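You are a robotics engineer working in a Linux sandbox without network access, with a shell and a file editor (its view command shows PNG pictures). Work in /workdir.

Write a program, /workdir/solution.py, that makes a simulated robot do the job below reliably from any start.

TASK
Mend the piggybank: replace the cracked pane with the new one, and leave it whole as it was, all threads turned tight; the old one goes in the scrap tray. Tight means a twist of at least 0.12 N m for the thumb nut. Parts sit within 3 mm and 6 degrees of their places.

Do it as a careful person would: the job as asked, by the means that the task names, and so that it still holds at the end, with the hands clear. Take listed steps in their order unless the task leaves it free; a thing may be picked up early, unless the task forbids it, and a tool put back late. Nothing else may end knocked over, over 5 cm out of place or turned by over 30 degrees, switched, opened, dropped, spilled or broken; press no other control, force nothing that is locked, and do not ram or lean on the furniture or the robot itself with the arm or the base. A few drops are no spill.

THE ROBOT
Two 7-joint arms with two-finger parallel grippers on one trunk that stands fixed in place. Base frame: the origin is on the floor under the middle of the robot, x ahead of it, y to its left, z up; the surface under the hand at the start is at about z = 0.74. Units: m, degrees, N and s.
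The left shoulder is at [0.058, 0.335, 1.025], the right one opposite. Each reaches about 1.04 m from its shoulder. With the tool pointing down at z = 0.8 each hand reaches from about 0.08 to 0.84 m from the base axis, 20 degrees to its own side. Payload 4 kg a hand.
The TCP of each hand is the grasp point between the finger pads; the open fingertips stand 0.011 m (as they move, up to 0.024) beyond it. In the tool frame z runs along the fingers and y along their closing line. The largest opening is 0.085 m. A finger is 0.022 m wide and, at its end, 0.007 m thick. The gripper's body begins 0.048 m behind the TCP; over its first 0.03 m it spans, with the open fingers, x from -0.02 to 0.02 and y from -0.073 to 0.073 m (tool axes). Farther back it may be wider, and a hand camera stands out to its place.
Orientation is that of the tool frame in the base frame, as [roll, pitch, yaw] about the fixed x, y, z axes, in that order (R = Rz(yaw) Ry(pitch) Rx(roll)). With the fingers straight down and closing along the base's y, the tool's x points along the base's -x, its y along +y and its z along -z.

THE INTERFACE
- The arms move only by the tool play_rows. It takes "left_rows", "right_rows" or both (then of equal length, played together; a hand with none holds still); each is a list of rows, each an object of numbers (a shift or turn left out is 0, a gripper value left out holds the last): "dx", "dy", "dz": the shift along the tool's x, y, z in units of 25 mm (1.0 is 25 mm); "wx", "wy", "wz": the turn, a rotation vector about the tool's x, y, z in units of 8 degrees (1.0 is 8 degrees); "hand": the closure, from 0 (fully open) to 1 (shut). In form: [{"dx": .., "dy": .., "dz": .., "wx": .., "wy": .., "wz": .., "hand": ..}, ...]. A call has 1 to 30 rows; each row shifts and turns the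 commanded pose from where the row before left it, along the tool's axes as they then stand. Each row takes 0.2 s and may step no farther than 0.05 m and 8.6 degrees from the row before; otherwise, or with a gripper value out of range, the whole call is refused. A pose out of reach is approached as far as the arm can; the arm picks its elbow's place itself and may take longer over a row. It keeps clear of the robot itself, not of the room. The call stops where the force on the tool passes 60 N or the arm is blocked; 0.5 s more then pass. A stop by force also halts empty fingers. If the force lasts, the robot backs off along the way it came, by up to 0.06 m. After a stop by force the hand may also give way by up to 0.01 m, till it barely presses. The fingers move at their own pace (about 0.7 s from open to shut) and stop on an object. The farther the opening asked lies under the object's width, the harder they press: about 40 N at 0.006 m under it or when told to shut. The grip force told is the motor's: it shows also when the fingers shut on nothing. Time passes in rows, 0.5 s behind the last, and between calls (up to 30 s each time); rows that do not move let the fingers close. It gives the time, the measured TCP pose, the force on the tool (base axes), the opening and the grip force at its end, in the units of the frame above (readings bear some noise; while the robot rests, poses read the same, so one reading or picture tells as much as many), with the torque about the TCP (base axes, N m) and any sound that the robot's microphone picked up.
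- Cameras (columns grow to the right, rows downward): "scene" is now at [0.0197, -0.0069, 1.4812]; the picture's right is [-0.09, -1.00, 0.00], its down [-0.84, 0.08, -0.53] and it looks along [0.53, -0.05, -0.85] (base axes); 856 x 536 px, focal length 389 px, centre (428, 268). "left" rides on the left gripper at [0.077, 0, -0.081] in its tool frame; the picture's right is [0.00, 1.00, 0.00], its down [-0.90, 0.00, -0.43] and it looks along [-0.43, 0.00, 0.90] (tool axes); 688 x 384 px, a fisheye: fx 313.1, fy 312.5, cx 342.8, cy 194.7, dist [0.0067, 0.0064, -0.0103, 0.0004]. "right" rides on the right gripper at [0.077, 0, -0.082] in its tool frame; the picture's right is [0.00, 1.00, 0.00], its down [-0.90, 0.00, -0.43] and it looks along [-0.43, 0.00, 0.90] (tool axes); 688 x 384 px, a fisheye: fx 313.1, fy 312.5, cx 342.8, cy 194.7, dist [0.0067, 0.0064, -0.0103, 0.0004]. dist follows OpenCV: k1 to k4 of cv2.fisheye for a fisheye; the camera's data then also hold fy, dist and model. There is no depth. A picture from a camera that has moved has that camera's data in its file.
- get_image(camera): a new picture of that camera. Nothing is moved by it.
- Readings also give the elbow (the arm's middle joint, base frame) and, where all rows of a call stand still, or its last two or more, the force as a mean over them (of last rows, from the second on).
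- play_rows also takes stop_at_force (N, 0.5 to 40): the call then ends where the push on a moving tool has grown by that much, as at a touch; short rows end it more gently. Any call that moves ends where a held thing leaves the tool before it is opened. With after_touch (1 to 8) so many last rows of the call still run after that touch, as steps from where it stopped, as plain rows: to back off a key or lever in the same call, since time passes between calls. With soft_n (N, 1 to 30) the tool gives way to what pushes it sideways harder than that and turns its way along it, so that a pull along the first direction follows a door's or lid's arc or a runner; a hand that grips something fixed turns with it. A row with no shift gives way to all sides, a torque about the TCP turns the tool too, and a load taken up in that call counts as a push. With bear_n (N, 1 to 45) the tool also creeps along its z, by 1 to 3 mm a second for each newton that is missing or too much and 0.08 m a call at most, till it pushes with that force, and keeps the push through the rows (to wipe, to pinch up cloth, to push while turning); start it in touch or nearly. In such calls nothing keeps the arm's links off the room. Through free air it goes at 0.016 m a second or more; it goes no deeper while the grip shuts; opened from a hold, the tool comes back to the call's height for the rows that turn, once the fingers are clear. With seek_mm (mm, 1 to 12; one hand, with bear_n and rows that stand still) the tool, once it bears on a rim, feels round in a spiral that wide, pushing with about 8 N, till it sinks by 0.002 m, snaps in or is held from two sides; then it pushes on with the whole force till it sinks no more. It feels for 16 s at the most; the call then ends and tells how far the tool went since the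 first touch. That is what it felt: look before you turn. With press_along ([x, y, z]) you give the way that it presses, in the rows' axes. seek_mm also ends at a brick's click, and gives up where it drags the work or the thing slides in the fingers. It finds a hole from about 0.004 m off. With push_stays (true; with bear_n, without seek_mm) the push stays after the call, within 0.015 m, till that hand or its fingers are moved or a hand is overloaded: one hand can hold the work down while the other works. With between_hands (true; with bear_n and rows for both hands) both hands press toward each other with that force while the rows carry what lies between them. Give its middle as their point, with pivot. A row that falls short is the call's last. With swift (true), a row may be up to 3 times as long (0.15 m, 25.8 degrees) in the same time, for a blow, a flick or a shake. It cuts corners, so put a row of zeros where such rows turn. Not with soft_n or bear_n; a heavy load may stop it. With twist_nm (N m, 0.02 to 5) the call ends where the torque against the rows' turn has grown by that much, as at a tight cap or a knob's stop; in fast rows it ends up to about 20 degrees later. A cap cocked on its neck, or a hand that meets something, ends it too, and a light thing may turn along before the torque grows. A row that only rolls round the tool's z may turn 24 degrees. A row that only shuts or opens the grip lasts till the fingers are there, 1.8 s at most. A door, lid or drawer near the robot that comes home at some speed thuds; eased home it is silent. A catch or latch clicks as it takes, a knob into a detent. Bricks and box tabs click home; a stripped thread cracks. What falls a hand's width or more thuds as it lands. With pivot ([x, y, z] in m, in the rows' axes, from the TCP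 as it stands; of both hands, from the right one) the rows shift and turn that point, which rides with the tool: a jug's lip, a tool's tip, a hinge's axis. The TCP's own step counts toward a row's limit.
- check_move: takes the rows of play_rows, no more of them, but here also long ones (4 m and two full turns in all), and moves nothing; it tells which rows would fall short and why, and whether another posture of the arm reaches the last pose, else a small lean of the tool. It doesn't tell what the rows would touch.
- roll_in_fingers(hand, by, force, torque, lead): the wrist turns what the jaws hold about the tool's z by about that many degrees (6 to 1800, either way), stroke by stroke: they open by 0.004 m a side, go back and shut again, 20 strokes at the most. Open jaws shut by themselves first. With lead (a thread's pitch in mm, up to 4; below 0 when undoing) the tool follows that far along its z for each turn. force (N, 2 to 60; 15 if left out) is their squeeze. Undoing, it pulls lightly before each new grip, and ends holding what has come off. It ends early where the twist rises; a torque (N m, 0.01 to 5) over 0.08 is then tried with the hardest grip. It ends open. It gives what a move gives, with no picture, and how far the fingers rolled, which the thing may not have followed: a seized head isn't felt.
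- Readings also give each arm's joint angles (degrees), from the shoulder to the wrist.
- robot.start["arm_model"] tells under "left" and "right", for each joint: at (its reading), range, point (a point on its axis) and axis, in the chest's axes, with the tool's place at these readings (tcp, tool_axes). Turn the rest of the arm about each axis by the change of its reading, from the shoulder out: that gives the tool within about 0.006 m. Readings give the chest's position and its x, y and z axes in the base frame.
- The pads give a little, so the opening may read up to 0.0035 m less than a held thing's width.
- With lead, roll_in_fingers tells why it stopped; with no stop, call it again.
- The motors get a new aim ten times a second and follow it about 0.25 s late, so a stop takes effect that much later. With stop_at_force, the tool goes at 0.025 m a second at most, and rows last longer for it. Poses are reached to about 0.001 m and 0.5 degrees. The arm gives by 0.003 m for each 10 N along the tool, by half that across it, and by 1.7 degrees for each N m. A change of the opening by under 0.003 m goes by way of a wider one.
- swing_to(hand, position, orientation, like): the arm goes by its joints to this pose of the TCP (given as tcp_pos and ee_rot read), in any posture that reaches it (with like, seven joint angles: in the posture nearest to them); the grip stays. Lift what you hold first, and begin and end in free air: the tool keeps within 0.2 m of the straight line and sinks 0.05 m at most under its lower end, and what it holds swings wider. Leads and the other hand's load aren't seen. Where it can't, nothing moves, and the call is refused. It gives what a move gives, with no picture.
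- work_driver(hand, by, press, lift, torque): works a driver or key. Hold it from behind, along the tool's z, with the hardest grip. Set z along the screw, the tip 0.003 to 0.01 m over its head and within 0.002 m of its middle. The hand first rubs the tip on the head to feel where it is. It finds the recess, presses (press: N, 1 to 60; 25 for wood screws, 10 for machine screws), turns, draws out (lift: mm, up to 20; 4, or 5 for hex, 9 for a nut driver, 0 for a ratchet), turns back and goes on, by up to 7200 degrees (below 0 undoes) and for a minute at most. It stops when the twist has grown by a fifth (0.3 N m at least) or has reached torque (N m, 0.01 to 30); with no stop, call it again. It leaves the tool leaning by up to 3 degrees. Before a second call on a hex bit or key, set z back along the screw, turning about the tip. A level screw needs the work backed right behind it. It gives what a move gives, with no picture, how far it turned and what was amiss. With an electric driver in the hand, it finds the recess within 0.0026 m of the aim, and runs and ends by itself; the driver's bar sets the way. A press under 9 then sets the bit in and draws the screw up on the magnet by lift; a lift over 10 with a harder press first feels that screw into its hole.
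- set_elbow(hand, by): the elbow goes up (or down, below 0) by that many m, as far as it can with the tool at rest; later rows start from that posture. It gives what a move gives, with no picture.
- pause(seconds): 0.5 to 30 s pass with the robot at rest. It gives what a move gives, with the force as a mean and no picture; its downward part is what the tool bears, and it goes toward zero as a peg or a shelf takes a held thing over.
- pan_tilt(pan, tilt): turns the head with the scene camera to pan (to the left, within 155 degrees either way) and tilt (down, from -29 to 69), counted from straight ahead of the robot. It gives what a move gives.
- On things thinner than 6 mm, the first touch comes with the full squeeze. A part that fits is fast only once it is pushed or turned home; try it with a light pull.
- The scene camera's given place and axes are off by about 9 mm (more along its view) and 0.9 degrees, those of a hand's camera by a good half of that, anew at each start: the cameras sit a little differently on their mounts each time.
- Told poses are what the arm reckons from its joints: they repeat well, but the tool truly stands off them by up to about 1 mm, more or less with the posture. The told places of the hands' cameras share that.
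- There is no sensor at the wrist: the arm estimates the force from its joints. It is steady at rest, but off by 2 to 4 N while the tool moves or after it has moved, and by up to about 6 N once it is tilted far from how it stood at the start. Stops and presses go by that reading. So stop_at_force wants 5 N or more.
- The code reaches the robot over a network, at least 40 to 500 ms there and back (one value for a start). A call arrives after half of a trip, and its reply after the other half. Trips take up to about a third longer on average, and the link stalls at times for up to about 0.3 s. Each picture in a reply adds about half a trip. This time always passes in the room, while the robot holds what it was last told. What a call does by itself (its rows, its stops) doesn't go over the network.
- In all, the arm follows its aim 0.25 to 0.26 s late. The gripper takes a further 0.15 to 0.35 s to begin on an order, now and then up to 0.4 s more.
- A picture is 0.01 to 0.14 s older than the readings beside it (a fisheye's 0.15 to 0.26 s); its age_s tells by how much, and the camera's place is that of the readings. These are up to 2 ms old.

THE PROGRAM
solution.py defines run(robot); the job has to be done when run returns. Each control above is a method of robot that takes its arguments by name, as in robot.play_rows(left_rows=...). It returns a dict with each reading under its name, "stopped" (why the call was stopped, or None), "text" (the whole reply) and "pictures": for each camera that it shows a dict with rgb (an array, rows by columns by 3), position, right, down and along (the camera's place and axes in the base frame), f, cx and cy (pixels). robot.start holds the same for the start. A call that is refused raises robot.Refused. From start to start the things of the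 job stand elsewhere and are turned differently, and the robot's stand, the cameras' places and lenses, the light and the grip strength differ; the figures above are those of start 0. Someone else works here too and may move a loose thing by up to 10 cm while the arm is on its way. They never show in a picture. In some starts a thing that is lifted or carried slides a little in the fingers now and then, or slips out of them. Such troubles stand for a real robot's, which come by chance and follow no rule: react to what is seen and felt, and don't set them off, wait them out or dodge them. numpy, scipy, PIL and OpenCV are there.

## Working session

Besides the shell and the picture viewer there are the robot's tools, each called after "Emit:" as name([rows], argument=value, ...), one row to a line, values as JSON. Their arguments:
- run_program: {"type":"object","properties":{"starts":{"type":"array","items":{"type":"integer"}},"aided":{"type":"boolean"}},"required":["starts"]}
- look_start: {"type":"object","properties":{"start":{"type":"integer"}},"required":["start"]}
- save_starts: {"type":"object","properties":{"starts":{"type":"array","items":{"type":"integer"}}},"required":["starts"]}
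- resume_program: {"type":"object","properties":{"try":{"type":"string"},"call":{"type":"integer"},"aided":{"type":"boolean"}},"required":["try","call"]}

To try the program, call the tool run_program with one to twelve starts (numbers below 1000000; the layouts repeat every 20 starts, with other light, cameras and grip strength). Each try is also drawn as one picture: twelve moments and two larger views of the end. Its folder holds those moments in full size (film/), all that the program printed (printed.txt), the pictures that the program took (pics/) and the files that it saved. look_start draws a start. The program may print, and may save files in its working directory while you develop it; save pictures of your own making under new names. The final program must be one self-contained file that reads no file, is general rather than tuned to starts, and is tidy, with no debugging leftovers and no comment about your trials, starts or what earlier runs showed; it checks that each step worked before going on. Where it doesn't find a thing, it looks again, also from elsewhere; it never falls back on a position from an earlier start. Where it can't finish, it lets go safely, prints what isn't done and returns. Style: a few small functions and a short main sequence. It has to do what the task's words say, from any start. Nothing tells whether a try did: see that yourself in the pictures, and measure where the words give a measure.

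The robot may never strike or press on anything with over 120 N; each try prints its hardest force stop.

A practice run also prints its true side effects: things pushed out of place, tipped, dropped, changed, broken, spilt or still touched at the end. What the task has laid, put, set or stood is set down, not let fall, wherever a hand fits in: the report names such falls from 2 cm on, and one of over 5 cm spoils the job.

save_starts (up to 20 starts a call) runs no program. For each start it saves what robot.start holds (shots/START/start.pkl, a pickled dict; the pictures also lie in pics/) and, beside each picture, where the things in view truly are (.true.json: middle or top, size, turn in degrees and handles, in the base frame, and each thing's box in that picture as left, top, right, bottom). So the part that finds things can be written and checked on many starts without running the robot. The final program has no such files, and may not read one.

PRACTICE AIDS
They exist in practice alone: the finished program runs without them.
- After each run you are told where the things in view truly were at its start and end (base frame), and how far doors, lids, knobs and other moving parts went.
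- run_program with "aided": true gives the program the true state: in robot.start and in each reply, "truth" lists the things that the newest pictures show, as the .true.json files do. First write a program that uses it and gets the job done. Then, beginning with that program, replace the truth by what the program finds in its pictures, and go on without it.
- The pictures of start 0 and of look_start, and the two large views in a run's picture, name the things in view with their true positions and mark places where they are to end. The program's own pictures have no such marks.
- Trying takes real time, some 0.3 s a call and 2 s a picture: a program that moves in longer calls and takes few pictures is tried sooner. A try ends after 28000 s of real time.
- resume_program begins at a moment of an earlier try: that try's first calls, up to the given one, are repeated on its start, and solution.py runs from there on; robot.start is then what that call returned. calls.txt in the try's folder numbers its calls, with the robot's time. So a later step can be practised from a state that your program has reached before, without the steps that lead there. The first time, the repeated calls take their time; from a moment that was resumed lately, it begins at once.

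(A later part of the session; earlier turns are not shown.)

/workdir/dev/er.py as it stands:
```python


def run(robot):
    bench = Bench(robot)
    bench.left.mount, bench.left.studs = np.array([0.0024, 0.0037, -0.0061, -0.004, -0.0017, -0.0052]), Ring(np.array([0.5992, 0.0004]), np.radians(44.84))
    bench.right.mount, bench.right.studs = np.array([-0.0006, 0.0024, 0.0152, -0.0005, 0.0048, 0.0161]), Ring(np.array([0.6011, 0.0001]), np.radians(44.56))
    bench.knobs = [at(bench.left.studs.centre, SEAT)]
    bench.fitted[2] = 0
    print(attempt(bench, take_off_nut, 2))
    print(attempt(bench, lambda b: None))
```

```bash
cd /workdir && cat src/c_job.py
```

```text
# ---------------------------------------------------------------- searching

LOOKOUTS = (0.64, 0.1), (0.45, 0.1), (0.3, 0.1), (0.4, 0.35), (0.6, 0.35), \
           (0.64, -0.1), (0.45, -0.1), (0.3, -0.1), (0.4, -0.35), (0.6, -0.35)
HALF_TURNS = 11     # so far a tight nut can be undone and still be on its thread


class Bench:
    """The robot at its table, and what it knows of the parts."""

    def __init__(self, robot):
        self.robot = robot
        self.arms = self.left, self.right = Arm(robot, 'left'), Arm(robot, 'right')
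        self.fitted = dict.fromkeys(range(4), HALF_TURNS)   # stud: half turns by which its nut is surely on
        self.parked = []                                    # where nuts stand upright on the table
        self.knobs = []                                     # where the panes' knobs are known to be

    def known(self):
        return self.knobs + self.parked + [self.left.studs.place(k, PANE_TOP) for k in self.fitted]

    def hand_for(self, place):
        """The arm on that side, with the other one out of its way."""
        arm, other = self.arms if place[1] > 0 else self.arms[::-1]
        other.rest()
        return arm

    def look_down(self, place):
        arm = self.hand_for(place)
        arm.hover(place, 0.94, 0, WIDE)
        return arm.look()

    def views(self, first):
        """Views for as long as they are asked for: down on the given places, from the head, down on the rest."""
        yield from map(self.look_down, first)
        for pan, tilt in ((0, 58), (-20, 50), (20, 50)):
            for arm in self.arms:
                arm.rest()
            self.robot.pan_tilt(pan=pan, tilt=tilt)
            yield View(self.robot.get_image(camera='scene')['pictures']['scene'])
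        yield from map(self.look_down, LOOKOUTS)

    def sightings(self, finder, z, near, first=(), known=()):
        """The places within reach where the finder sees something new, in each view the nearest first."""
        for view in self.views(first):
            for place in sorted(finder(Overview(view, z)), key=lambda p: apart(p, near)):
                new = all(apart(place, view.onto(thing + 0.01 * UP, z)) > 0.012 for thing in known)
                if new and place[0] > 0.2 and apart(np.abs(place), (0.058, 0.335)) < 0.74:
                    yield place
        raise Failed(f'the search for {finder.__name__} has found none')


def locate(arm, guesses, parts, reach, avoid):
    """The foot and the pose of a part that may lie anyhow near a guess, seen from two sides; or None."""
    finds = [(0.45, None)]
    for guess in guesses:
        views = []
        for side in (1, -1):
            arm.hover(guess[:2] + [-0.02, 0.04 * side], 0.87, 0, WIDE)
            views.append(arm.look())
        finds.append(find_anyhow(views, guess, parts, reach, avoid))
    return max(finds, key=lambda fit: fit[0])[1]


def bare_place(arm, near, room, z):
    """The nearest place with that much bare table round it, as seen from that height."""
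    arm.hover(near + [0.03, 0], z, 0)
    return nearest(Overview(arm.look(), TABLE).bare(room), near, 'there is no room on the table')


def survey(bench):
    """Finds the pig. Each hand looks at the four nuts from several sides, which sets its camera right."""
    for arm in bench.arms:
        arm.limber()
    pig, ring = next(bench.sightings(Overview.pigs, SEAT, (0.6, 0))), None
    for arm in bench.arms:
        bench.hand_for(arm.home)
        nearer = np.array([-0.02, 0.02 * arm.outward])
        arm.move(at(pig + 2 * nearer, 0.94), 0, step=0.04, gap=WIDE)
        pictures = [arm.look().picture]
        ring = ring or search_ring(View(pictures[0]), at(pig, PANE_TOP), NUT, 0.045)
        for yaw, shift in ((-20, (0.02, 0)), (35, (0, -0.02)), (90, (-0.02, 0)), (145, (0, 0.02))):
            arm.move(at(ring.centre + nearer + shift, 0.87), yaw * arm.outward)
            pictures.append(arm.look().picture)
        arm.mount, ring = calibrate(pictures, ring)
        arm.studs = ring
    bench.knobs = [at(ring.centre, SEAT)]


# ---------------------------------------------------------------- the nuts

def strokes(arm, count):
    """Half turns of the nut between the fingers, following its thread; below 0 they undo it."""
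    way = np.sign(count)
    roll, back = [{'wz': way * 22.5 / 14}], [{'wz': -way * 22.5 / 14}]
    follow = [{**roll[0], 'dz': way * PITCH / 2 / 0.025}]
    for _ in range(abs(count)):
        stopped = arm.play([fingers(0)] + roll * 7 + follow + roll * 6 + [fingers(0.028)] + back * 14)
        require(not stopped, f'turning a nut was {stopped}')
        arm.aim = arm.aim - way * PITCH / 2 * UP


def undo(arm, half_turns):
    """Turns the nut between the fingers off its stud and holds it."""
    strokes(arm, -half_turns)
    for _ in range(5):
        stopped = arm.roll(by=-1800, lead=-PITCH * 1000)['stopped']
        if stopped:
            break
    require('come off' in str(stopped), 'a nut has not come off')
    arm.take()


def tighten(arm):
    """Turns the nut that rests on its stud all the way down, and tight."""
    strokes(arm, HALF_TURNS)
    rolled = 0
    for torque in (0.25, 0.25, 0.2, 0.16):
        reply = arm.roll(by=720, lead=PITCH * 1000, torque=torque)
        rolled += reply['fingers rolled']
        if reply['stopped']:
            break
        arm.move(arm.aim, arm.high_yaw)
    require('torque asked for' in str(reply['stopped']), 'a nut has not come tight')
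    require(rolled > 45, 'a nut has seized before it was down')


def seat(arm, shift, turn, grip, rest, slack):
    """Brings the held part over its studs and lowers it to its rest, feeling round if it stays on their tips."""
    over, yaw, clear = arm.place[:2] + shift[:2], arm.yaw + turn, STUD_TIP + grip + 0.005
    for nudge in ((0, 0), (1, 0), (-1, 0), (0, 1), (0, -1)):
        place = over + 0.0015 * arm.turn.apply([*nudge, 0])[:2]
        arm.move(at(place, clear), yaw, step=0.01)
        if arm.feel(at(place, rest + grip - 0.006)) and arm.place[2] < rest + grip + slack:
            return
        arm.lift(clear)
    raise Failed('a part does not go down over the studs')


def take_off_nut(bench, k):
    """Undoes the nut of that stud, if it has one, and stands it on the table."""
    if k not in bench.fitted:
        return
    arm = bench.hand_for(bench.left.studs.place(k, SEAT))
    stud = arm.studs.place(k, SEAT)
    arm.hover(stud, yaw=arm.low_yaw, gap=AROUND)
    nut = find(arm.look(), at(stud, PANE_TOP), NUT, 0.008)
    require(nut is not None or not bench.fitted[k], 'a nut is not seen on its stud')
    if nut is not None:
        arm.hover(nut)
        require(not arm.feel(nut + NUT_GRIP * UP, step=0.005), 'something is in the way of the fingers')
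        half_turns, bench.fitted[k] = bench.fitted[k], 0
        undo(arm, half_turns)
        place = bare_place(arm, arm.studs.centre - [0.16, 0], 0.04, CARRY)
        require(arm.lower(at(place, TABLE + NUT_GRIP)) < 0.009, 'something lies where the nut was to stand')
        arm.release()
        note_parked(bench, arm, place)
    del bench.fitted[k]


def note_parked(bench, arm, place):
    """Looks whether a nut stands there the right way up, and notes it if so."""
    arm.hover(place, yaw=0, gap=AROUND)
    nut = standing_nut(arm.look(), place)
    if nut is not None:
        bench.parked.append(nut)
    return nut is not None


def fit_nut(bench, k):
    """Takes a nut from the table and turns it tight on that stud."""
    take_off_nut(bench, k)
    gather_nuts(bench)
    arm = bench.hand_for(bench.left.studs.place(k, SEAT))
    place = bench.parked.pop()
    arm.hover(place, yaw=0, gap=AROUND)
    nut = standing_nut(arm.look(), place)
    require(nut is not None, 'a nut is no longer where it was stood')
    arm.pick(nut + NUT_GRIP * UP, 0)
    grip = arm.place[2] - TABLE
    arm.hover(arm.studs.place(k, SEAT), yaw=arm.high_yaw)
    view = arm.look()
    nut = find(view, arm.place - grip * UP, NUT, 0.006, least=0.5)
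    stud = find(view, arm.studs.place(k, SEAT), STUD, 0.006, least=0.45)
    require(nut is not None and stud is not None, 'the nut in the fingers and its stud are not both seen')
    seat(arm, stud - nut, 0, grip, THREAD_START, 0.0016)
    arm.taken_at, bench.fitted[k] = None, 0
    tighten(arm)
    bench.fitted[k] = HALF_TURNS
    arm.lift()


def tip_over(arm, foot, yaw):
    """Turns a nut on the table by a quarter turn about the fingers' closing line."""
    def over(z, lean):
        return at(foot, TABLE + z) - tool(yaw, lean).apply(0.0205 * UP)

    arm.hover(foot, yaw=yaw, gap=AROUND)
    arm.move(over(0.05, -30), lean=-30)
    require(arm.grasp(over(0.01, -30)), 'something is in the way of the fingers')
    arm.move(over(0.04, -30), lean=-30)
    arm.move(over(0.04, 60), lean=60)
    arm.feel(over(0.002, 60))
    arm.release()
    arm.move(over(0.06, 60), lean=60)
    arm.move(at(foot, CARRY))


def draw_out(arm, foot):
    """Draws a nut out of a corner beside the pig, under the tips of the shut fingers."""
    away = at(foot[:2] - arm.studs.centre, 0) / apart(foot, arm.studs.centre)
    for side in (0, 0.007, -0.007):
        tips = foot + 0.005 * away + side * np.cross(UP, away)
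        arm.hover(tips, yaw=arm.yaw_like(bearing(foot, arm.studs.centre)), gap=0)
        if arm.feel(tips + 0.03 * UP, step=0.005) and arm.place[2] < foot[2] + 0.05:
            arm.play(arm.path(arm.aim + 0.025 * away, arm.yaw, 0, 0.003), trust=1, bear_n=5, stop_at_force=12)
            break
        arm.lift()
    arm.lift()


def pick_stray(arm, foot, pose, known):
    """Grips a stray nut, past the nearest obstacle; if the pig is in the way, draws it out for the next try."""
    obstacle = nearest([p for p in known if apart(p, foot) < 0.045] or [arm.studs.centre], foot, '')
    try:
        arm.pick(foot + NUT_GRIP * UP, bearing(foot, obstacle) if pose is NUT else pose.yaw)
    except Failed:
        if foot[2] < SEAT - 0.02 and apart(foot, arm.studs.centre) < 0.14:
            arm.let_go()
            draw_out(arm, foot)
        raise


def stray_nut(bench):
    """The nearer arm, and the foot and pose of a nut that is not where it belongs."""
    middle, known = bench.left.studs.centre, bench.known()
    for guess in bench.sightings(Overview.nuts, TABLE + 0.02, middle - [0.16, 0], [middle - [0.18, 0], middle], known):
        if guess[0] < middle[0] + 0.12:     # farther back stands the leaflet
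            arm = bench.hand_for(guess)
            found = locate(arm, [guess], NUT_POSES, 0.04, known)
            if found:
                return arm, found


def retrieve_nut(bench):
    """Brings a stray nut to a free place and tips it till it is the right way up."""
    (arm, found), middle, known = stray_nut(bench), bench.left.studs.centre, bench.known()
    place, across = bare_place(arm, middle - [0.22, 0], 0.06, 0.92), 90 * arm.outward
    for _ in range(7):
        foot, pose = found
        askew = 0 if pose is NUT else pose.yaw % 180 - 90
        if apart(foot, place) > 0.02 or abs(askew) > 20:
            pick_stray(arm, foot, pose, known)
            arm.lower(at(place, TABLE + NUT_GRIP), across)
            arm.release()
        elif pose is NUT and note_parked(bench, arm, foot):
            return
        else:
            tip_over(arm, foot, across + askew)
        found = locate(arm, [place], NUT_POSES, 0.03, known)
        require(found, 'the nut has rolled away')
    raise Failed('a nut does not come to stand the right way up')


def gather_nuts(bench):
    while len(bench.fitted) + len(bench.parked) < 4:
        retrieve_nut(bench)


# ---------------------------------------------------------------- the panes

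def tray_below(arm, guess):
    arm.hover(guess, 0.94, 0, WIDE)
    view = arm.look()
    return nearest(Overview(view, TRAY_RIM - 0.005).trays(), guess, 'the tray is not seen from above'), view


def cracked_knob(bench, arm, tray):
    """The foot of the cracked pane's knob: on the pig, or else on or beside the way from there to the tray."""
    arm.hover(arm.studs.centre, yaw=0, gap=AROUND)
    knob = find(arm.look(), at(arm.studs.centre, SEAT), KNOB, 0.004, least=0.5)
    if knob is not None:
        return knob
    for beside in (0, -0.1, 0.06):
        found = locate(arm, np.linspace(arm.studs.centre, tray, 4) + [beside, 0], KNOB_POSES, 0.07, bench.parked)
        if found:
            return found[0]
    raise Failed('the cracked pane is not found')


def scrap_pane(bench):
    """Lifts the cracked pane off its studs and lays it in the tray."""
    guess = next(bench.sightings(Overview.trays, TRAY_RIM - 0.01, bench.right.home))
    arm = bench.hand_for(guess)
    tray, _ = tray_below(arm, guess)
    arm.pick(cracked_knob(bench, arm, tray) + KNOB_GRIP * UP, 0)
    arm.lift(arm.aim[2] + 0.016, step=0.003)
    short = arm.lower(at(tray, TRAY_FLOOR + KNOB_GRIP))
    arm.release()
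    require(short < 0.012, 'the cracked pane has not gone down to the floor of the tray')
    tray, view = tray_below(arm, tray)
    knob = find(view, at(tray, TRAY_FLOOR), KNOB, 0.02, least=0.4)
    require(knob is not None, 'the cracked pane is not seen in the tray')
    bench.knobs.append(knob)


def flat_pane(arm, knob):
    """Closes in on the new pane's knob: its place, and the ring of holes if the pane lies flat on the table."""
    for z in (0.93, CARRY, 0.83):
        arm.hover(knob, z, 0, WIDE)
        view = arm.look()
        knob = nearest(Overview(view, TABLE + 0.014).knobs(), knob, 'the new pane is not seen from above')
    foot = find(view, at(knob, TABLE), KNOB, 0.01)
    return knob, None if foot is None else find_ring(view, search_ring(view, foot, HOLE, 0.003), TABLE, HOLE, 3)


def lay_flat(bench, arm, guess):
    """Takes the new pane from wherever it has come to lie and lays it on the bare table."""
    found = locate(arm, [guess], KNOB_POSES, 0.05, bench.parked)
    require(found, 'the knob of the new pane is not made out')
    place = bare_place(arm, arm.studs.centre + [-0.08, 0.26 * arm.outward], 0.08, 0.96)
    arm.pick(found[0] + KNOB_GRIP * UP, 0)
    arm.lift(arm.aim[2] + 0.016, step=0.003)
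    arm.lift(CARRY + 0.03)
    arm.hover(place, CARRY + 0.03)
    arm.feel(at(place, TABLE + KNOB_GRIP - 0.008))
    arm.release()
    return place


def fit_pane(bench):
    """Lays the new pane on the pig, with its holes over the studs."""
    guess = next(bench.sightings(Overview.knobs, TABLE + 0.014, bench.left.studs.centre))
    arm = bench.hand_for(guess)
    guess, holes = flat_pane(arm, guess)
    if not holes:
        guess, holes = flat_pane(arm, lay_flat(bench, arm, guess))
    require(holes, 'the holes of the new pane are not made out')
    arm.pick(at(holes.centre, TABLE + KNOB_GRIP), np.degrees(holes.angle - arm.studs.angle) % 90)
    grip = arm.place[2] - TABLE
    arm.hover(arm.studs.centre, yaw=0)
    view, in_sight = arm.look(), sorted(range(4), key=lambda k: arm.studs.place(k, 0)[0])[:2]
    holes = find_ring(view, Ring(arm.place[:2], arm.studs.angle), arm.place[2] - grip, HOLE, 2, in_sight)
    studs = find_ring(view, arm.studs, SEAT, STUD, 2, in_sight)
    require(holes and studs, 'the holes of the held pane and the studs are not both seen')
    seat(arm, studs.centre - holes.centre, np.degrees(studs.angle - holes.angle), grip, SEAT, 0.005)
    arm.release()
    arm.lift()
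    require(find(arm.look(), at(studs.centre, SEAT), KNOB, 0.003) is not None, 'the new pane is not on its seat')


# ---------------------------------------------------------------- the job

def attempt(bench, step, *arguments):
    """Does the step; after trouble it lets go, brings back stray nuts and begins anew, looking from other places."""
    for n, aside in enumerate((0, 0, 0, 0.015, -0.015, 0, 0.015, -0.015, 0, 0.015, -0.015, 0)):
        bench.left.aside = bench.right.aside = aside
        try:
            for arm in bench.arms if n else ():
                arm.let_go()
            gather_nuts(bench)
            step(bench, *arguments)
            return True
        except (Failed, bench.robot.Refused) as trouble:
            print(f'{step.__name__}: {trouble}')
    return False


def withdraw(bench):
    for arm in bench.arms:
        for action in (arm.let_go, arm.rest):
            try:
                action()
            except (Failed, bench.robot.Refused) as trouble:
                print(f'withdraw: {trouble}')


def run(robot):
    bench = Bench(robot)
    steps = [('finding the pig', survey),
             *((f'undoing nut {k + 1}', take_off_nut, k) for k in (2, 3, 0, 1)),
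             ('scrapping the cracked pane', scrap_pane),
             ('fitting the new pane', fit_pane),
             *((f'tightening nut {k + 1}', fit_nut, k) for k in (0, 2, 3, 1))]
    while steps and attempt(bench, *steps[0][1:]):
        del steps[0]
    withdraw(bench)
    print('Not done: ' + ', '.join(step[0] for step in steps) if steps else 'The piggy bank is mended.')
```

```bash
cd /workdir && ls runs | head -120 | tr '\n' ' '; echo; cat dev/seats.py; python3 dev/seats.py $(ls -d runs/01[0-5]_* | xargs -n1 basename) 2>&1 | tail -80
```

```text
002_start0 003_start0 004_start0 004_start10 005_start1 005_start12 005_start13 005_start15 005_start18 005_start19 005_start2 005_start3 005_start4 005_start5 005_start7 005_start9 006_start0 006_start15 006_start4 006_start5 007_start0 007_start18 007_start4 007_start5 008_start0 008_start18 008_start19 008_start4 009_start0 009_start19 009_start4 009_start7 010_start0 010_start1 010_start18 010_start4 011_start1 011_start13 011_start19 011_start7 012_start22 012_start23 012_start25 012_start26 012_start28 012_start29 012_start30 012_start31 013_start12 013_start14 013_start15 013_start16 013_start2 013_start3 013_start5 013_start9 014_start3 015_start14 015_start15 015_start16 015_start17 015_start2 015_start3 015_start5 015_start9 
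import sys,re
for run in sys.argv[1:]:
    print('==',run); grip=None; out=''; finds=[]
    for l in open(f'runs/{run}/log.txt'):
        q=re.match(r'#(\d+) (\S*) .*? ([lr]) (\[[^\]]*\]) (\[[^\]]*\]) F',l)
        if l.startswith('    > find ') : finds.append(l)
        if q:
            who=q.group(2); p=eval(q.group(4))
            if who.endswith('pick.grasp'): grip=p[2]-0.74
            if who.endswith('seat.feel'):
                if not out:
                    out=f'#{q.group(1)} {who.split(".")[1]} {q.group(3)} grip {grip*1000:.1f} '
                    if 'fit_nut' in who:
                        for f in finds[-2:]:
                            a=[list(map(float,x.split())) for x in re.findall(r'\[([^\]]*)\]',f)]
                            out+='(%.1f %.1f s%s) '%((a[1][0]-a[0][0])*1000,(a[1][1]-a[0][1])*1000,f.split()[-1])
                    out+='feet'
                out+=' %.1f'%((p[2]-grip-(0.7938 if 'fit_nut' in who else 0.785))*1000)
            elif out and '.seat' not in who and 'strokes' not in who and not who.endswith('tighten.move'):
                if 'roll' not in who: print(out); out=''
        if 'fingers rolled' in l and out: out+=' rolled '+l.split()[-1]
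        if 'FAILED' in l and out: out+=' FAILED'
#288 fit_nut r grip 26.8 (0.5 -0.6 s0.83) (1.1 -1.3 s0.86) feet -0.1 rolled 212.0
#311 fit_nut r grip 27.0 (0.3 -0.5 s0.84) (0.1 -1.3 s0.88) feet 0.0 rolled 211.0
== 012_start22
#168 fit_pane l grip 32.9 feet -0.0
#181 fit_nut l grip 26.4 (-1.8 0.4 s0.81) (0.1 -0.6 s0.86) feet 0.2 rolled 201.0
#206 fit_nut r grip 27.1 (-1.0 0.5 s0.83) (1.2 -2.2 s0.81) feet -0.4 rolled 211.0
#229 fit_nut r grip 26.9 (-0.2 0.7 s0.82) (1.5 0.5 s0.81) feet -0.1 rolled 211.0
#254 fit_nut l grip 27.9 (-2.3 0.7 s0.82) (-0.1 -0.9 s0.87) feet -0.6 rolled 199.0
== 012_start23
#168 fit_pane l grip 33.2 feet 0.4
#181 fit_nut l grip 26.9 (-0.7 0.2 s0.83) (-0.7 -0.5 s0.82) feet 0.4 rolled 203.0
#206 fit_nut r grip 28.1 (-0.5 0.6 s0.78) (0.5 -0.2 s0.84) feet 4.1 2.0 5.1 5.2 2.1 FAILED
#272 fit_nut r grip 27.9 (-0.4 1.0 s0.85) (1.1 -1.6 s0.83) feet -0.2 rolled 186.0
#295 fit_nut r grip 28.2 (1.1 0.7 s0.84) (1.9 -0.1 s0.84) feet -0.1 rolled 211.0
#320 fit_nut l grip 28.5 (0.6 0.2 s0.84) (-0.7 -1.1 s0.87) feet -0.2 rolled 186.0
== 012_start25
#166 fit_pane l grip 33.7 feet -0.4
#181 fit_nut r grip 26.3 (0.1 -0.6 s0.80) (-0.1 -1.0 s0.88) feet -0.1 rolled 211.0
#204 fit_nut r grip 28.4 (-0.1 -0.6 s0.84) (1.1 -1.6 s0.88) feet -0.2 rolled 211.0
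#227 fit_nut r grip 27.0 (-0.8 -1.0 s0.81) (0.2 -1.5 s0.87) feet -0.1 rolled 211.0
#250 fit_nut r grip 28.6 (-0.3 -0.9 s0.84) (0.5 -1.4 s0.89) feet -0.2 rolled 211.0
== 012_start26
#164 fit_pane l grip 33.0 feet -0.2
#179 fit_nut r grip 26.5 (1.1 0.3 s0.84) (0.0 1.8 s0.84) feet -0.2 rolled 211.0
#202 fit_nut r grip 26.7 (0.7 0.6 s0.85) (0.2 0.6 s0.85) feet -0.3 rolled 211.0
#225 fit_nut r grip 27.1 (0.4 0.2 s0.83) (0.5 2.4 s0.86) feet -0.5 rolled 211.0
#248 fit_nut r grip 27.2 (-0.4 0.3 s0.83) (-2.0 0.2 s0.83) feet -0.1 rolled 211.0
== 012_start28
#197 fit_pane l grip 33.1 feet 0.1
#210 fit_nut l grip 26.8 (0.0 -0.3 s0.82) (-1.5 -0.6 s0.79) feet -0.1 rolled 203.0
#233 fit_nut l grip 26.5 (1.0 -0.4 s0.80) (-0.2 -0.1 s0.86) feet -0.3 rolled 201.0
#256 fit_nut l grip 26.9 (0.1 0.2 s0.83) (-1.6 1.7 s0.80) feet -0.2 rolled 203.0
#279 fit_nut l grip 26.4 (0.6 -0.5 s0.81) (-1.8 0.9 s0.86) feet -0.2 rolled 213.0
== 012_start29
#170 fit_pane l grip 34.0 feet 0.2
#183 fit_nut l grip 26.5 (2.7 0.6 s0.63) (-0.8 2.1 s0.80) feet 8.9 9.0 9.2 9.2 9.5 FAILED
#237 fit_nut l grip 27.0 (-1.4 1.2 s0.84) (-0.8 1.8 s0.84) feet -0.4 rolled 191.0
#260 fit_nut l grip 26.5 (-0.5 1.2 s0.83) (0.0 0.8 s0.85) feet 0.0 rolled 201.0
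#283 fit_nut l grip 27.2 (-0.1 1.4 s0.82) (-0.3 1.5 s0.81) feet 1.1 rolled 203.0
#306 fit_nut l grip 28.4 (-1.2 1.4 s0.82) (-1.4 1.0 s0.87) feet 0.0 rolled 201.0
== 012_start30
#164 fit_pane l grip 33.3 feet 0.1
#260 fit_nut r grip 26.6 (-1.8 -1.7 s0.75) (2.1 -2.2 s0.86) feet 3.6 1.5 rolled 211.0
#316 fit_nut r grip 27.4 (0.8 -0.8 s0.84) (0.8 -0.1 s0.82) feet -0.3 rolled 211.0
#339 fit_nut r grip 28.4 (0.1 -0.9 s0.82) (0.5 -1.5 s0.83) feet -0.2 rolled 211.0
#362 fit_nut r grip 26.7 (0.7 -0.9 s0.83) (2.5 -0.5 s0.85) feet 0.1 rolled 211.0
== 012_start31
#185 fit_pane l grip 33.5 feet 0.1
#198 fit_nut l grip 28.1 (-0.7 1.4 s0.84) (1.0 1.7 s0.86) feet 0.1 rolled 202.0
#223 fit_nut r grip 28.7 (-0.1 -0.8 s0.82) (1.2 0.9 s0.86) feet 0.0 rolled 210.0
#246 fit_nut r grip 26.8 (-0.1 -0.8 s0.83) (1.4 1.5 s0.88) feet -0.2 rolled 211.0
#271 fit_nut l grip 27.3 (-0.3 1.6 s0.84) (-0.9 0.9 s0.86) feet -0.1 rolled 186.0
== 013_start12
#394 fit_pane l grip 33.3 feet 0.1
== 013_start14
== 013_start15
== 013_start16
== 013_start2
== 013_start3
== 013_start5
== 013_start9
== 014_start3
== 015_start14
#508 fit_pane r grip 32.5 feet 0.1
== 015_start15
#516 fit_pane l grip 33.6 feet -0.4
== 015_start16
#474 fit_pane l grip 33.2 feet -0.2
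== 015_start17
#442 fit_pane l grip 33.5 feet 0.0
== 015_start2
#578 fit_pane l grip 33.0 feet 2.4
== 015_start3
#542 fit_pane l grip 33.2 feet 0.0
#756 fit_nut l grip 27.1 (-0.8 0.4 s0.79) (-1.0 -0.9 s0.74) feet 2.0 4.0 5.1 5.2 2.0 FAILED
== 015_start5
#496 fit_pane r grip 32.9 feet 0.1
#684 fit_nut r grip 28.7 (3.4 -0.2 s0.71) (-2.8 -0.1 s0.83) feet 3.3 3.3 2.8 2.9 3.4 FAILED
== 015_start9
#469 fit_pane l grip 33.4 feet -0.1
```

```bash
cd /workdir && cat dev/e6.py dev/log.py dev/mkresume.py dev/sh.py; python3 dev/sh.py 015_start2 585 650 | cut -c1-260
```

```text
# ---- experiment: let parts fall on the way, to try the recovery
import sys as _s
_rng, _budget = [None], {'take_off_nut': 2, 'scrap_pane': 3, 'fit_pane': 3, 'fit_nut': 3}
_move0, _run0 = Arm.move, run
def _stack():
    f, out = _s._getframe(1), []
    while f:
        out.append(f.f_code.co_name); f = f.f_back
    return out
def _move(self, place, yaw=None, lean=0, step=0.03, gap=None):
    st, L = _stack(), apart(place, self.aim)
    kind = next((k for k in _budget if k in st), None)
    if self.taken_at and L > 0.06 and kind and _budget[kind] > 0 and not {'let_go', 'retrieve_nut', 'lay_flat', 'gather_nuts'} & set(st):
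        _budget[kind] -= 1
        u = _rng[0].uniform
        d = {'take_off_nut': u(0, min(L, 0.11)), 'scrap_pane': u(0.0, L - 0.03), 'fit_pane': L - u(0.01, min(L, 0.19)), 'fit_nut': L - u(0, min(L, 0.13))}[kind]
        rows = self.path(place, self.yaw if yaw is None else yaw, lean, u(0.024, 0.03))
        i = min(int(d / L * len(rows)), len(rows) - 1)
        rows = (rows + [{} for _ in range(4)])[:i + 4]
        rows[i].update(fingers(0.03))
        rows += [{}, fingers(0), {}, {}, {}]
        _w('** DROP', kind, 'at %.3f of %.3f' % (d, L))
        self.play(rows, trust=1)
    return _move0(self, place, yaw, lean, step, gap)
Arm.move = _move
def tighten(arm):
    raise RuntimeError('end of experiment')
def run(robot):
    _rng[0] = np.random.default_rng(int(abs(robot.start['left_tcp_pos'][0] * 1e4 + robot.start['pictures']['scene']['f'] * 100)))
    _run0(robot)


# ---- development logging (not part of the final program)
import sys as _sys, pickle as _pickle, traceback as _tb
_log = None
def _w(*a):
    global _log
    if _log is None:
        _log = open('log.txt', 'w')
    print(*a, file=_log, flush=True)
def _f(x):
    if isinstance(x, Ring): return 'Ring(%.4f %.4f %.2f)' % (x.centre[0], x.centre[1], np.degrees(x.angle))
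    if isinstance(x, Part): return next((k for k, v in globals().items() if v is x), 'part%s' % x.yaw)
    if isinstance(x, Arm): return x.side
    if isinstance(x, np.ndarray): return '[' + ' '.join('%.4f' % v for v in x.ravel()[:8]) + ']'
    if isinstance(x, (float, np.floating)): return '%.4f' % x
    if isinstance(x, dict): return '{' + ', '.join('%s: %s' % (k, _f(v)) for k, v in x.items() if k != 'rgb') + '}'
    if isinstance(x, (list, tuple)): return '(' + ', '.join(_f(v) for v in x[:6]) + ')'
    if isinstance(x, (int, str, bool, type(None), np.integer, np.bool_)): return str(x)
    return type(x).__name__
def _who():
    f, names = _sys._getframe(2), []
    while f:
        n = f.f_code.co_name
        if f.f_globals is globals() and not n.startswith(('_', '<')) and n not in ('run', 'play'): names.append(n)
        f = f.f_back
    return '.'.join(names[::-1])
class _Robot:
    def __init__(s, r): s._r, s._n, s._p = r, 0, 0
    def __getattr__(s, name):
        a = getattr(s._r, name)
        if name in ('start', 'Refused'): return a
        def _call(**kw):
            who = _who()
            try:
                r = a(**kw)
            except Exception as e:
                _w('!!', who, name, 'raised', e); raise
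            s._n += 1
            if name == 'get_image':
                s._p += 1
                _w(f'#{s._n} {who} PIC {s._p:03d} {kw["camera"]}')
                for t in r.get('truth') or []:
                    if t['name'] in ('thumb nut', 'new pane', 'cracked pane', 'scrap tray', 'piggy bank') and 'centre' in t:
                        _w('       T', t['name'], t['centre'], 'yaw', t.get('yaw'), 'tilt', t.get('tilt'), t.get('foot_top_z'))
            else:
                k = kw.get('hand') or ('left' if 'left_rows' in kw else 'right')
                extra = {x: y for x, y in kw.items() if not x.endswith('_rows') and x != 'hand'}
                if k + '_tcp_pos' in r:
                    _w(f'#{s._n} {who} {"" if name == "play_rows" else name} {extra or ""} t={r["clock"]} {k[0]}', r[k + '_tcp_pos'], r[k + '_ee_rot'], 'F', r.get(k + '_mean force', r[k + '_force']), 'Tz', r[k + '_ft_torque'][2], 'gap', r[k + '_finger_gap'], r[k + '_grip_force'], 'j7', r[k + '_joint angles'][6], ('STOP ' + r['stopped'][:150]) if r.get('stopped') else '')
                    if name == 'swing_to': _w('       joints', r[k + '_joint angles'])
                for l in r['text'].split('\n'):
                    if not l.startswith(('left_', 'right_', 'chest', 'head', 'clock', 'truth')) and l.strip() and (name == 'roll_in_fingers' or 'sound' in l or 'heard' in l or 'microphone' in l or 'seek_mm' in kw): _w('       |', l[:300])
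            return r
        return _call
def _wrap(owner, name):
    fn = owner[name] if isinstance(owner, dict) else getattr(owner, name)
    def _g(*a, **k):
        out = fn(*a, **k)
        if 'calibrate' not in _who() and not _who().endswith('.bare'):
            _w('    >', name, *[_f(x) for x in a if not isinstance(x, (View, Overview, _Robot)) and name != 'calibrate'], '=>', _f(out), *(['score %.2f' % _best[0]] if name == 'find' else []))
        return out
    if isinstance(owner, dict): owner[name] = _g
    else: setattr(owner, name, _g)
_best = [0]
_mm = match_map
def match_map(*a):
    m = _mm(*a); _best[0] = m.max(); return m
for _n in ('find', 'find_ring', 'search_ring', 'calibrate', 'bare_place', 'find_anyhow', 'held_nut'):
    if _n in globals(): _wrap(globals(), _n)
for _n in ('pigs', 'trays', 'knobs', 'nuts'):
    if hasattr(Overview, _n): _wrap(Overview, _n)
_F = Failed
class Failed(_F):
    def __init__(s, t):
        _F.__init__(s, t); _w('!! FAILED', _who(), t)
_run = run
def run(robot):
    try:
        _run(_Robot(robot))
    except Exception as e:
        _w(_tb.format_exc()); print('EXC', repr(e)[:200])
# mkresume.py RUN 'python statements run with bench, robot' > dev/er.py
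import sys,re
L=open(f'runs/{sys.argv[1]}/log.txt').read()
c=re.findall(r'> calibrate => \(\[([^\]]*)\], Ring\(([^)]*)\)\)',L)
print('\n\ndef run(robot):\n    bench = Bench(robot)')
for arm,(m,r) in zip(('left','right'),c):
    r=[float(x) for x in r.split()]
    print(f'    bench.{arm}.mount, bench.{arm}.studs = np.array({[float(x) for x in m.split()]}), Ring(np.array({r[:2]}), np.radians({r[2]}))')
print('    bench.knobs = [at(bench.left.studs.centre, SEAT)]')
for l in sys.argv[2].split(';;'): print('    '+l.strip())
import sys,re
# sh.py run from to : compact log; truth only for things that changed
run,a,b=sys.argv[1],int(sys.argv[2]),int(sys.argv[3]); n=0; seen=set(); last=[]
for l in open(f'runs/{run}/log.txt'):
    l=l.rstrip()
    m=re.match(r'#(\d+)',l)
    if m: n=int(m.group(1))
    if l.startswith('       T'):
        q=re.match(r'\s+T (.*?) \[(.*?)\] yaw (\S+) tilt (\S+) (.*)',l); c=[float(x) for x in q.group(2).split(',')]; y=float(q.group(3))
        hit=[o for o in last if o[0]==q.group(1) and max(abs(u-v) for u,v in zip(o[1],c))<0.0035 and abs(o[1][2]-c[2])<0.0005 and abs(o[2]-y)<3 and o[3]==q.group(4)]
        if hit or q.group(1)=='piggy bank': continue
        last=[o for o in last if not(o[0]==q.group(1) and (o[0]!='thumb nut' or max(abs(u-v) for u,v in zip(o[1],c))<0.02))]+[(q.group(1),c,y,q.group(4))]
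    if a<=n<=b and not (('strokes' in l and l.startswith('#') and 'STOP' not in l) and 'all' not in sys.argv):
        l=re.sub(r'STOP stopped in row (\d+) \(\w+ hand\): (.{0,50}).*',r'STOP row \1 \2',l); l=re.sub(r' j7 \S+','',l) if 'j7' not in sys.argv else l
        print(l.replace(', ',' ')[:230])
#585 attempt.fit_nut.pick.hover.move   t=1363.1 l [0.3775 0.0473 0.8492] [179.9 0.2 -179.8] F [0.2 -1.5 0.9] Tz 0.07 gap 0.0363 0.1
#586 attempt.fit_nut.pick.grasp.feel  {'stop_at_force': 6} t=1367.1 l [0.3773 0.0473 0.7683] [179.9 0.2 -179.9] F [0.5 0.2 2.9] Tz 0.11 gap 0.0363 0.1
#587 attempt.fit_nut.pick.grasp   t=1368.3 l [0.3772 0.0474 0.768] [179.9 0.2 -179.9] F [0.54 0.3 2.72] Tz 0.14 gap 0.0185 35.5
#588 attempt.fit_nut.hover.lift.move   t=1370.1 l [0.3775 0.0473 0.8504] [179.9 0.2 -179.8] F [1.3 0.5 1.1] Tz 0.11 gap 0.0185 35.9
** DROP fit_nut at 0.209 of 0.212
#589 attempt.fit_nut.hover   t=1377.3 l [0.5896 0.0384 0.8499] [179.7 0.1 -14.9] F [2.11 1.39 0.74] Tz 0.2 gap 0.0 28.8
!! FAILED attempt.fit_nut.hover.read a part has slipped out of the left hand
#590 attempt.let_go pause {'seconds': 0.5} t=1378.4 r [0.4198 -0.42 1.0498] [-180.0 0.1 180.0] F [0.07 0.17 0.35] Tz 0.12 gap 0.0851 0.1
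#591 attempt.let_go.release   t=1379.8 l [0.5896 0.0384 0.8499] [179.7 0.1 -14.9] F [2.34 1.4 0.42] Tz 0.2 gap 0.036 0.1
#592 attempt.let_go pause {'seconds': 0.5} t=1380.9 r [0.4198 -0.4201 1.0498] [-180.0 0.1 180.0] F [-0.03 -0.35 0.81] Tz 0.14 gap 0.0851 0.1
#593 attempt.gather_nuts.retrieve_nut.stray_nut.sightings.views.look_down.hover.move   t=1386.3 l [0.3708 0.0013 0.9393] [179.6 0.1 179.8] F [0.1 2.8 1.8] Tz 0.02 gap 0.0851 0.0
#594 attempt.gather_nuts.retrieve_nut.stray_nut.sightings.views.look_down.look PIC 133 left
       T thumb nut [0.589 0.037 0.801] yaw -84.0 tilt 0 [0.794 0.809]
    > nuts => ([0.3300 0.0092] [0.3423 -0.0555] [0.6507 0.0448])
#595 attempt.gather_nuts.retrieve_nut.stray_nut.locate.hover.move   t=1389.4 l [0.6305 0.0854 0.8694] [-179.9 0.0 179.8] F [0.3 0.4 0.2] Tz 0.26 gap 0.0851 0.1
#596 attempt.gather_nuts.retrieve_nut.stray_nut.locate.look PIC 134 left
#597 attempt.gather_nuts.retrieve_nut.stray_nut.locate.hover.move   t=1391.1 l [0.63 0.004 0.87] [-179.9 0.1 179.8] F [1.3 1.6 1.7] Tz 0.12 gap 0.0851 0.1
#598 attempt.gather_nuts.retrieve_nut.stray_nut.locate.look PIC 135 left
    > find_anyhow (View View) [0.6507 0.0448] (NUT part0 part15 part30 part45 part60) 0.0400 ([0.5496 -0.0009 0.7850] [0.4476 -0.2935 0.7440] [0.3288 0.0090 0.7400] [0.3417 -0.0576 0.7400] [0.3924 0.0003 0.7400]) => (0.2372 ([0.62
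#599 attempt.gather_nuts.retrieve_nut.stray_nut.sightings.views.look_down.hover.move   t=1399.1 l [0.5512 0.0012 0.9403] [-179.9 0.2 179.9] F [1.9 0.4 1.4] Tz 0.03 gap 0.0851 0.1
#600 attempt.gather_nuts.retrieve_nut.stray_nut.sightings.views.look_down.look PIC 136 left
    > nuts => ([0.6121 0.0440] [0.7545 0.1213] [0.7597 -0.0574] [0.7709 -0.1071] [0.8308 0.1283] [0.8471 -0.0637])
#601 attempt.gather_nuts.retrieve_nut.stray_nut.locate.hover.move   t=1400.9 l [0.5918 0.0837 0.8696] [180.0 0.1 -179.7] F [-0.2 0.5 2.1] Tz 0.04 gap 0.0851 0.1
#602 attempt.gather_nuts.retrieve_nut.stray_nut.locate.look PIC 137 left
#603 attempt.gather_nuts.retrieve_nut.stray_nut.locate.hover.move   t=1402.5 l [0.5919 0.0041 0.8695] [179.9 -0.1 179.8] F [2.1 0.7 1.0] Tz 0.04 gap 0.0851 0.1
#604 attempt.gather_nuts.retrieve_nut.stray_nut.locate.look PIC 138 left
    > find_anyhow (View View) [0.6121 0.0440] (NUT part0 part15 part30 part45 part60) 0.0400 ([0.5496 -0.0009 0.7850] [0.4476 -0.2935 0.7440] [0.3288 0.0090 0.7400] [0.3417 -0.0576 0.7400] [0.3924 0.0003 0.7400]) => (0.6790 ([0.58
#605 attempt.gather_nuts.retrieve_nut.bare_place.hover.move   t=1411.7 l [0.3612 -0.0002 0.9212] [179.9 0.0 179.8] F [2.4 -1.0 0.9] Tz 0.13 gap 0.0851 0.1
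#606 attempt.gather_nuts.retrieve_nut.bare_place.look PIC 139 left
    > bare_place left [0.3314 0.0007] 0.0600 0.9200 => [0.3160 0.0780]
#607 attempt.gather_nuts.retrieve_nut.pick_stray.pick.hover.move   t=1417.0 l [0.5879 0.0388 0.8492] [179.9 0.2 -29.7] F [0.2 0.8 1.9] Tz 0.08 gap 0.036 0.2
#608 attempt.gather_nuts.retrieve_nut.pick_stray.pick.grasp.feel  {'stop_at_force': 6} t=1418.8 l [0.5885 0.0383 0.822] [179.9 0.2 -29.8] F [1.5 0.1 1.4] Tz 0.2 gap 0.036 0.0
#609 attempt.gather_nuts.retrieve_nut.pick_stray.pick.grasp   t=1420.0 l [0.5883 0.0386 0.8221] [179.9 0.2 -29.7] F [1.57 -0.58 1.25] Tz 0.15 gap 0.0195 36.2
#610 attempt.gather_nuts.retrieve_nut.lower.hover.lift.move   t=1421.2 l [0.589 0.0383 0.8501] [179.9 0.1 -29.7] F [2.0 1.7 1.2] Tz 0.09 gap 0.0 27.7
!! FAILED attempt.gather_nuts.retrieve_nut.lower.hover.lift.move.read a part has slipped out of the left hand
#611 attempt.let_go pause {'seconds': 0.5} t=1422.3 r [0.4198 -0.42 1.0498] [-180.0 0.1 180.0] F [0.49 -0.5 -0.02] Tz -0.1 gap 0.0851 0.1
#612 attempt.let_go.release   t=1423.7 l [0.5885 0.0385 0.8497] [179.9 0.2 -29.7] F [1.8 1.35 1.48] Tz 0.12 gap 0.036 0.2
#613 attempt.let_go pause {'seconds': 0.5} t=1424.8 r [0.4198 -0.42 1.0498] [-180.0 0.1 180.0] F [-0.45 -0.48 1.02] Tz -0.08 gap 0.0851 0.0
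#614 attempt.gather_nuts.retrieve_nut.stray_nut.sightings.views.look_down.hover.move   t=1429.8 l [0.3711 0.0016 0.9395] [179.9 0.3 179.9] F [0.8 0.6 0.1] Tz 0.1 gap 0.0851 0.0
#615 attempt.gather_nuts.retrieve_nut.stray_nut.sightings.views.look_down.look PIC 140 left
    > nuts => ([0.3296 0.0093] [0.3424 -0.0553] [0.6499 0.0481] [0.6380 -0.0810])
#616 attempt.gather_nuts.retrieve_nut.stray_nut.hand_for.rest.move   t=1433.2 l [0.4197 0.4206 1.0501] [179.9 0.2 -180.0] F [1.3 1.6 1.0] Tz 0.21 gap 0.0851 0.0
#617 attempt.gather_nuts.retrieve_nut.stray_nut.locate.hover.move   t=1437.2 r [0.6181 -0.0407 0.8692] [-179.9 0.0 180.0] F [-1.9 0.7 0.0] Tz -0.04 gap 0.0851 0.0
#618 attempt.gather_nuts.retrieve_nut.stray_nut.locate.look PIC 141 right
#619 attempt.gather_nuts.retrieve_nut.stray_nut.locate.hover.move   t=1438.8 r [0.6179 -0.1212 0.8706] [179.9 0.1 180.0] F [-0.2 -0.3 0.4] Tz 0.05 gap 0.0851 0.0
#620 attempt.gather_nuts.retrieve_nut.stray_nut.locate.look PIC 142 right
    > find_anyhow (View View) [0.6380 -0.0810] (NUT part0 part15 part30 part45 part60) 0.0400 ([0.5496 -0.0009 0.7850] [0.4476 -0.2935 0.7440] [0.3288 0.0090 0.7400] [0.3417 -0.0576 0.7400] [0.3924 0.0003 0.7400]) => (0.3175 ([0.6
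#621 attempt.gather_nuts.retrieve_nut.stray_nut.hand_for.rest.move   t=1446.8 r [0.6123 -0.1299 0.9047] [-180.0 0.1 180.0] F [-0.6 0.6 -0.2] Tz 0.06 gap 0.0851 0.1
#622 attempt.gather_nuts.retrieve_nut.stray_nut.hand_for.rest.move   t=1449.6 r [0.4199 -0.42 1.0502] [-180.0 0.1 180.0] F [-0.2 -0.3 0.6] Tz 0.11 gap 0.0851 0.0
#623 attempt.gather_nuts.retrieve_nut.stray_nut.locate.hover.move   t=1453.4 l [0.6295 0.0875 0.8696] [179.8 -0.1 180.0] F [1.5 0.0 2.0] Tz -0.04 gap 0.0851 0.1
#624 attempt.gather_nuts.retrieve_nut.stray_nut.locate.look PIC 143 left
#625 attempt.gather_nuts.retrieve_nut.stray_nut.locate.hover.move   t=1455.0 l [0.629 0.0078 0.8706] [179.8 -0.1 180.0] F [1.7 -1.3 0.9] Tz 0.16 gap 0.0851 0.0
#626 attempt.gather_nuts.retrieve_nut.stray_nut.locate.look PIC 144 left
    > find_anyhow (View View) [0.6499 0.0481] (NUT part0 part15 part30 part45 part60) 0.0400 ([0.5496 -0.0009 0.7850] [0.4476 -0.2935 0.7440] [0.3288 0.0090 0.7400] [0.3417 -0.0576 0.7400] [0.3924 0.0003 0.7400]) => (0.2344 ([0.66
#627 attempt.gather_nuts.retrieve_nut.stray_nut.sightings.views.look_down.hover.move   t=1463.3 l [0.551 0.0023 0.9403] [-179.7 -0.1 -180.0] F [1.0 1.3 3.9] Tz -0.01 gap 0.0851 0.1
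#628 attempt.gather_nuts.retrieve_nut.stray_nut.sightings.views.look_down.look PIC 145 left
    > nuts => ([0.6116 0.0467] [0.7553 0.1209] [0.7600 -0.0580] [0.7709 -0.1073] [0.8314 0.1275] [0.8467 -0.0641])
#629 attempt.gather_nuts.retrieve_nut.stray_nut.locate.hover.move   t=1465.1 l [0.5916 0.0867 0.8694] [-179.9 -0.1 -180.0] F [-0.1 0.7 1.2] Tz 0.16 gap 0.0851 0.1
#630 attempt.gather_nuts.retrieve_nut.stray_nut.locate.look PIC 146 left
#631 attempt.gather_nuts.retrieve_nut.stray_nut.locate.hover.move   t=1466.7 l [0.5913 0.0064 0.8701] [-179.9 -0.1 -180.0] F [-0.8 2.3 0.7] Tz 0.09 gap 0.0851 0.2
#632 attempt.gather_nuts.retrieve_nut.stray_nut.locate.look PIC 147 left
    > find_anyhow (View View) [0.6116 0.0467] (NUT part0 part15 part30 part45 part60) 0.0400 ([0.5496 -0.0009 0.7850] [0.4476 -0.2935 0.7440] [0.3288 0.0090 0.7400] [0.3417 -0.0576 0.7400] [0.3924 0.0003 0.7400]) => (0.6835 ([0.58
#633 attempt.gather_nuts.retrieve_nut.bare_place.hover.move   t=1475.0 l [0.3611 0.0016 0.9194] [-179.9 0.0 -180.0] F [0.8 1.1 1.9] Tz 0.11 gap 0.0851 0.0
#634 attempt.gather_nuts.retrieve_nut.bare_place.look PIC 148 left
    > bare_place left [0.3314 0.0007] 0.0600 0.9200 => [0.3160 0.0780]
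#635 attempt.gather_nuts.retrieve_nut.pick_stray.pick.hover.move   t=1480.3 l [0.5881 0.0401 0.8508] [180.0 0.2 -30.0] F [1.1 3.1 0.2] Tz 0.15 gap 0.0356 0.0
#636 attempt.gather_nuts.retrieve_nut.pick_stray.pick.grasp.feel  {'stop_at_force': 6} t=1482.1 l [0.5885 0.0402 0.8227] [-179.9 0.2 -30.1] F [1.7 1.2 3.0] Tz 0.07 gap 0.0356 0.1
#637 attempt.gather_nuts.retrieve_nut.pick_stray.pick.grasp   t=1483.5 l [0.588 0.04 0.8232] [-179.7 -0.2 -30.1] F [1.73 1.44 2.32] Tz 0.12 gap 0.0195 35.3
#638 attempt.gather_nuts.retrieve_nut.lower.hover.lift.move   t=1484.7 l [0.5882 0.0401 0.8505] [-179.6 -0.3 -30.1] F [0.5 1.3 -2.9] Tz 0.06 gap 0.0188 35.4
#639 attempt.gather_nuts.retrieve_nut.lower.hover.move   t=1486.5 l [0.4722 0.0552 0.8516] [-179.0 -1.0 -55.9] F [1.9 0.6 1.0] Tz 0.09 gap 0.0 29.2 STOP row 6 the held thing left the tool; the commanded pose i
!! FAILED attempt.gather_nuts.retrieve_nut.lower.hover.move.read a part has slipped out of the left hand
#640 attempt.let_go pause {'seconds': 0.5} t=1487.6 r [0.4204 -0.4198 1.05] [-180.0 0.1 180.0] F [0.12 -0.9 0.08] Tz 0.05 gap 0.0851 0.1
#641 attempt.let_go.release   t=1489.0 l [0.4726 0.0556 0.8514] [-179.0 -0.9 -55.8] F [0.86 1.27 0.53] Tz 0.11 gap 0.036 0.1
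#642 attempt.let_go pause {'seconds': 0.5} t=1490.1 r [0.4204 -0.4198 1.0501] [-180.0 0.1 180.0] F [0.17 -0.16 0.4] Tz 0.05 gap 0.0851 0.0
#643 attempt.gather_nuts.retrieve_nut.stray_nut.sightings.views.look_down.hover.move   t=1494.3 l [0.3713 0.0008 0.9405] [-179.8 -0.1 -180.0] F [2.4 1.5 0.8] Tz 0.07 gap 0.0851 0.1
#644 attempt.gather_nuts.retrieve_nut.stray_nut.sightings.views.look_down.look.move   t=1495.3 l [0.3711 0.016 0.9407] [-179.8 0.0 -180.0] F [1.0 1.0 1.0] Tz 0.1 gap 0.0851 0.0
#645 attempt.gather_nuts.retrieve_nut.stray_nut.sightings.views.look_down.look PIC 149 left
       T new pane [0.543 -0.004 0.81] yaw -103.0 tilt 11 [0.783 0.838]
       T thumb nut [0.569 0.01 0.807] yaw 118.0 tilt 11 [0.798 0.817]
    > nuts => ([0.3298 0.0102] [0.3425 -0.0550] [0.6346 0.0099] [0.6360 -0.0720])
#646 attempt.gather_nuts.retrieve_nut.stray_nut.locate.hover.move   t=1498.1 l [0.6142 0.0502 0.869] [179.6 -0.4 180.0] F [1.5 0.3 2.3] Tz 0.13 gap 0.0851 0.1
#647 attempt.gather_nuts.retrieve_nut.stray_nut.locate.look.move   t=1499.1 l [0.6147 0.0651 0.8693] [-179.9 -0.3 180.0] F [1.6 0.9 2.3] Tz 0.12 gap 0.0851 0.1
#648 attempt.gather_nuts.retrieve_nut.stray_nut.locate.look PIC 150 left
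#649 attempt.gather_nuts.retrieve_nut.stray_nut.locate.hover.move   t=1500.9 l [0.6141 -0.0303 0.8694] [-179.9 0.1 -180.0] F [0.7 0.9 3.4] Tz 0.17 gap 0.0851 0.1
#650 attempt.gather_nuts.retrieve_nut.stray_nut.locate.look.move   t=1501.9 l [0.6142 -0.0146 0.8699] [-179.8 0.2 -180.0] F [1.3 0.3 2.2] Tz 0.09 gap 0.0851 0.1
```

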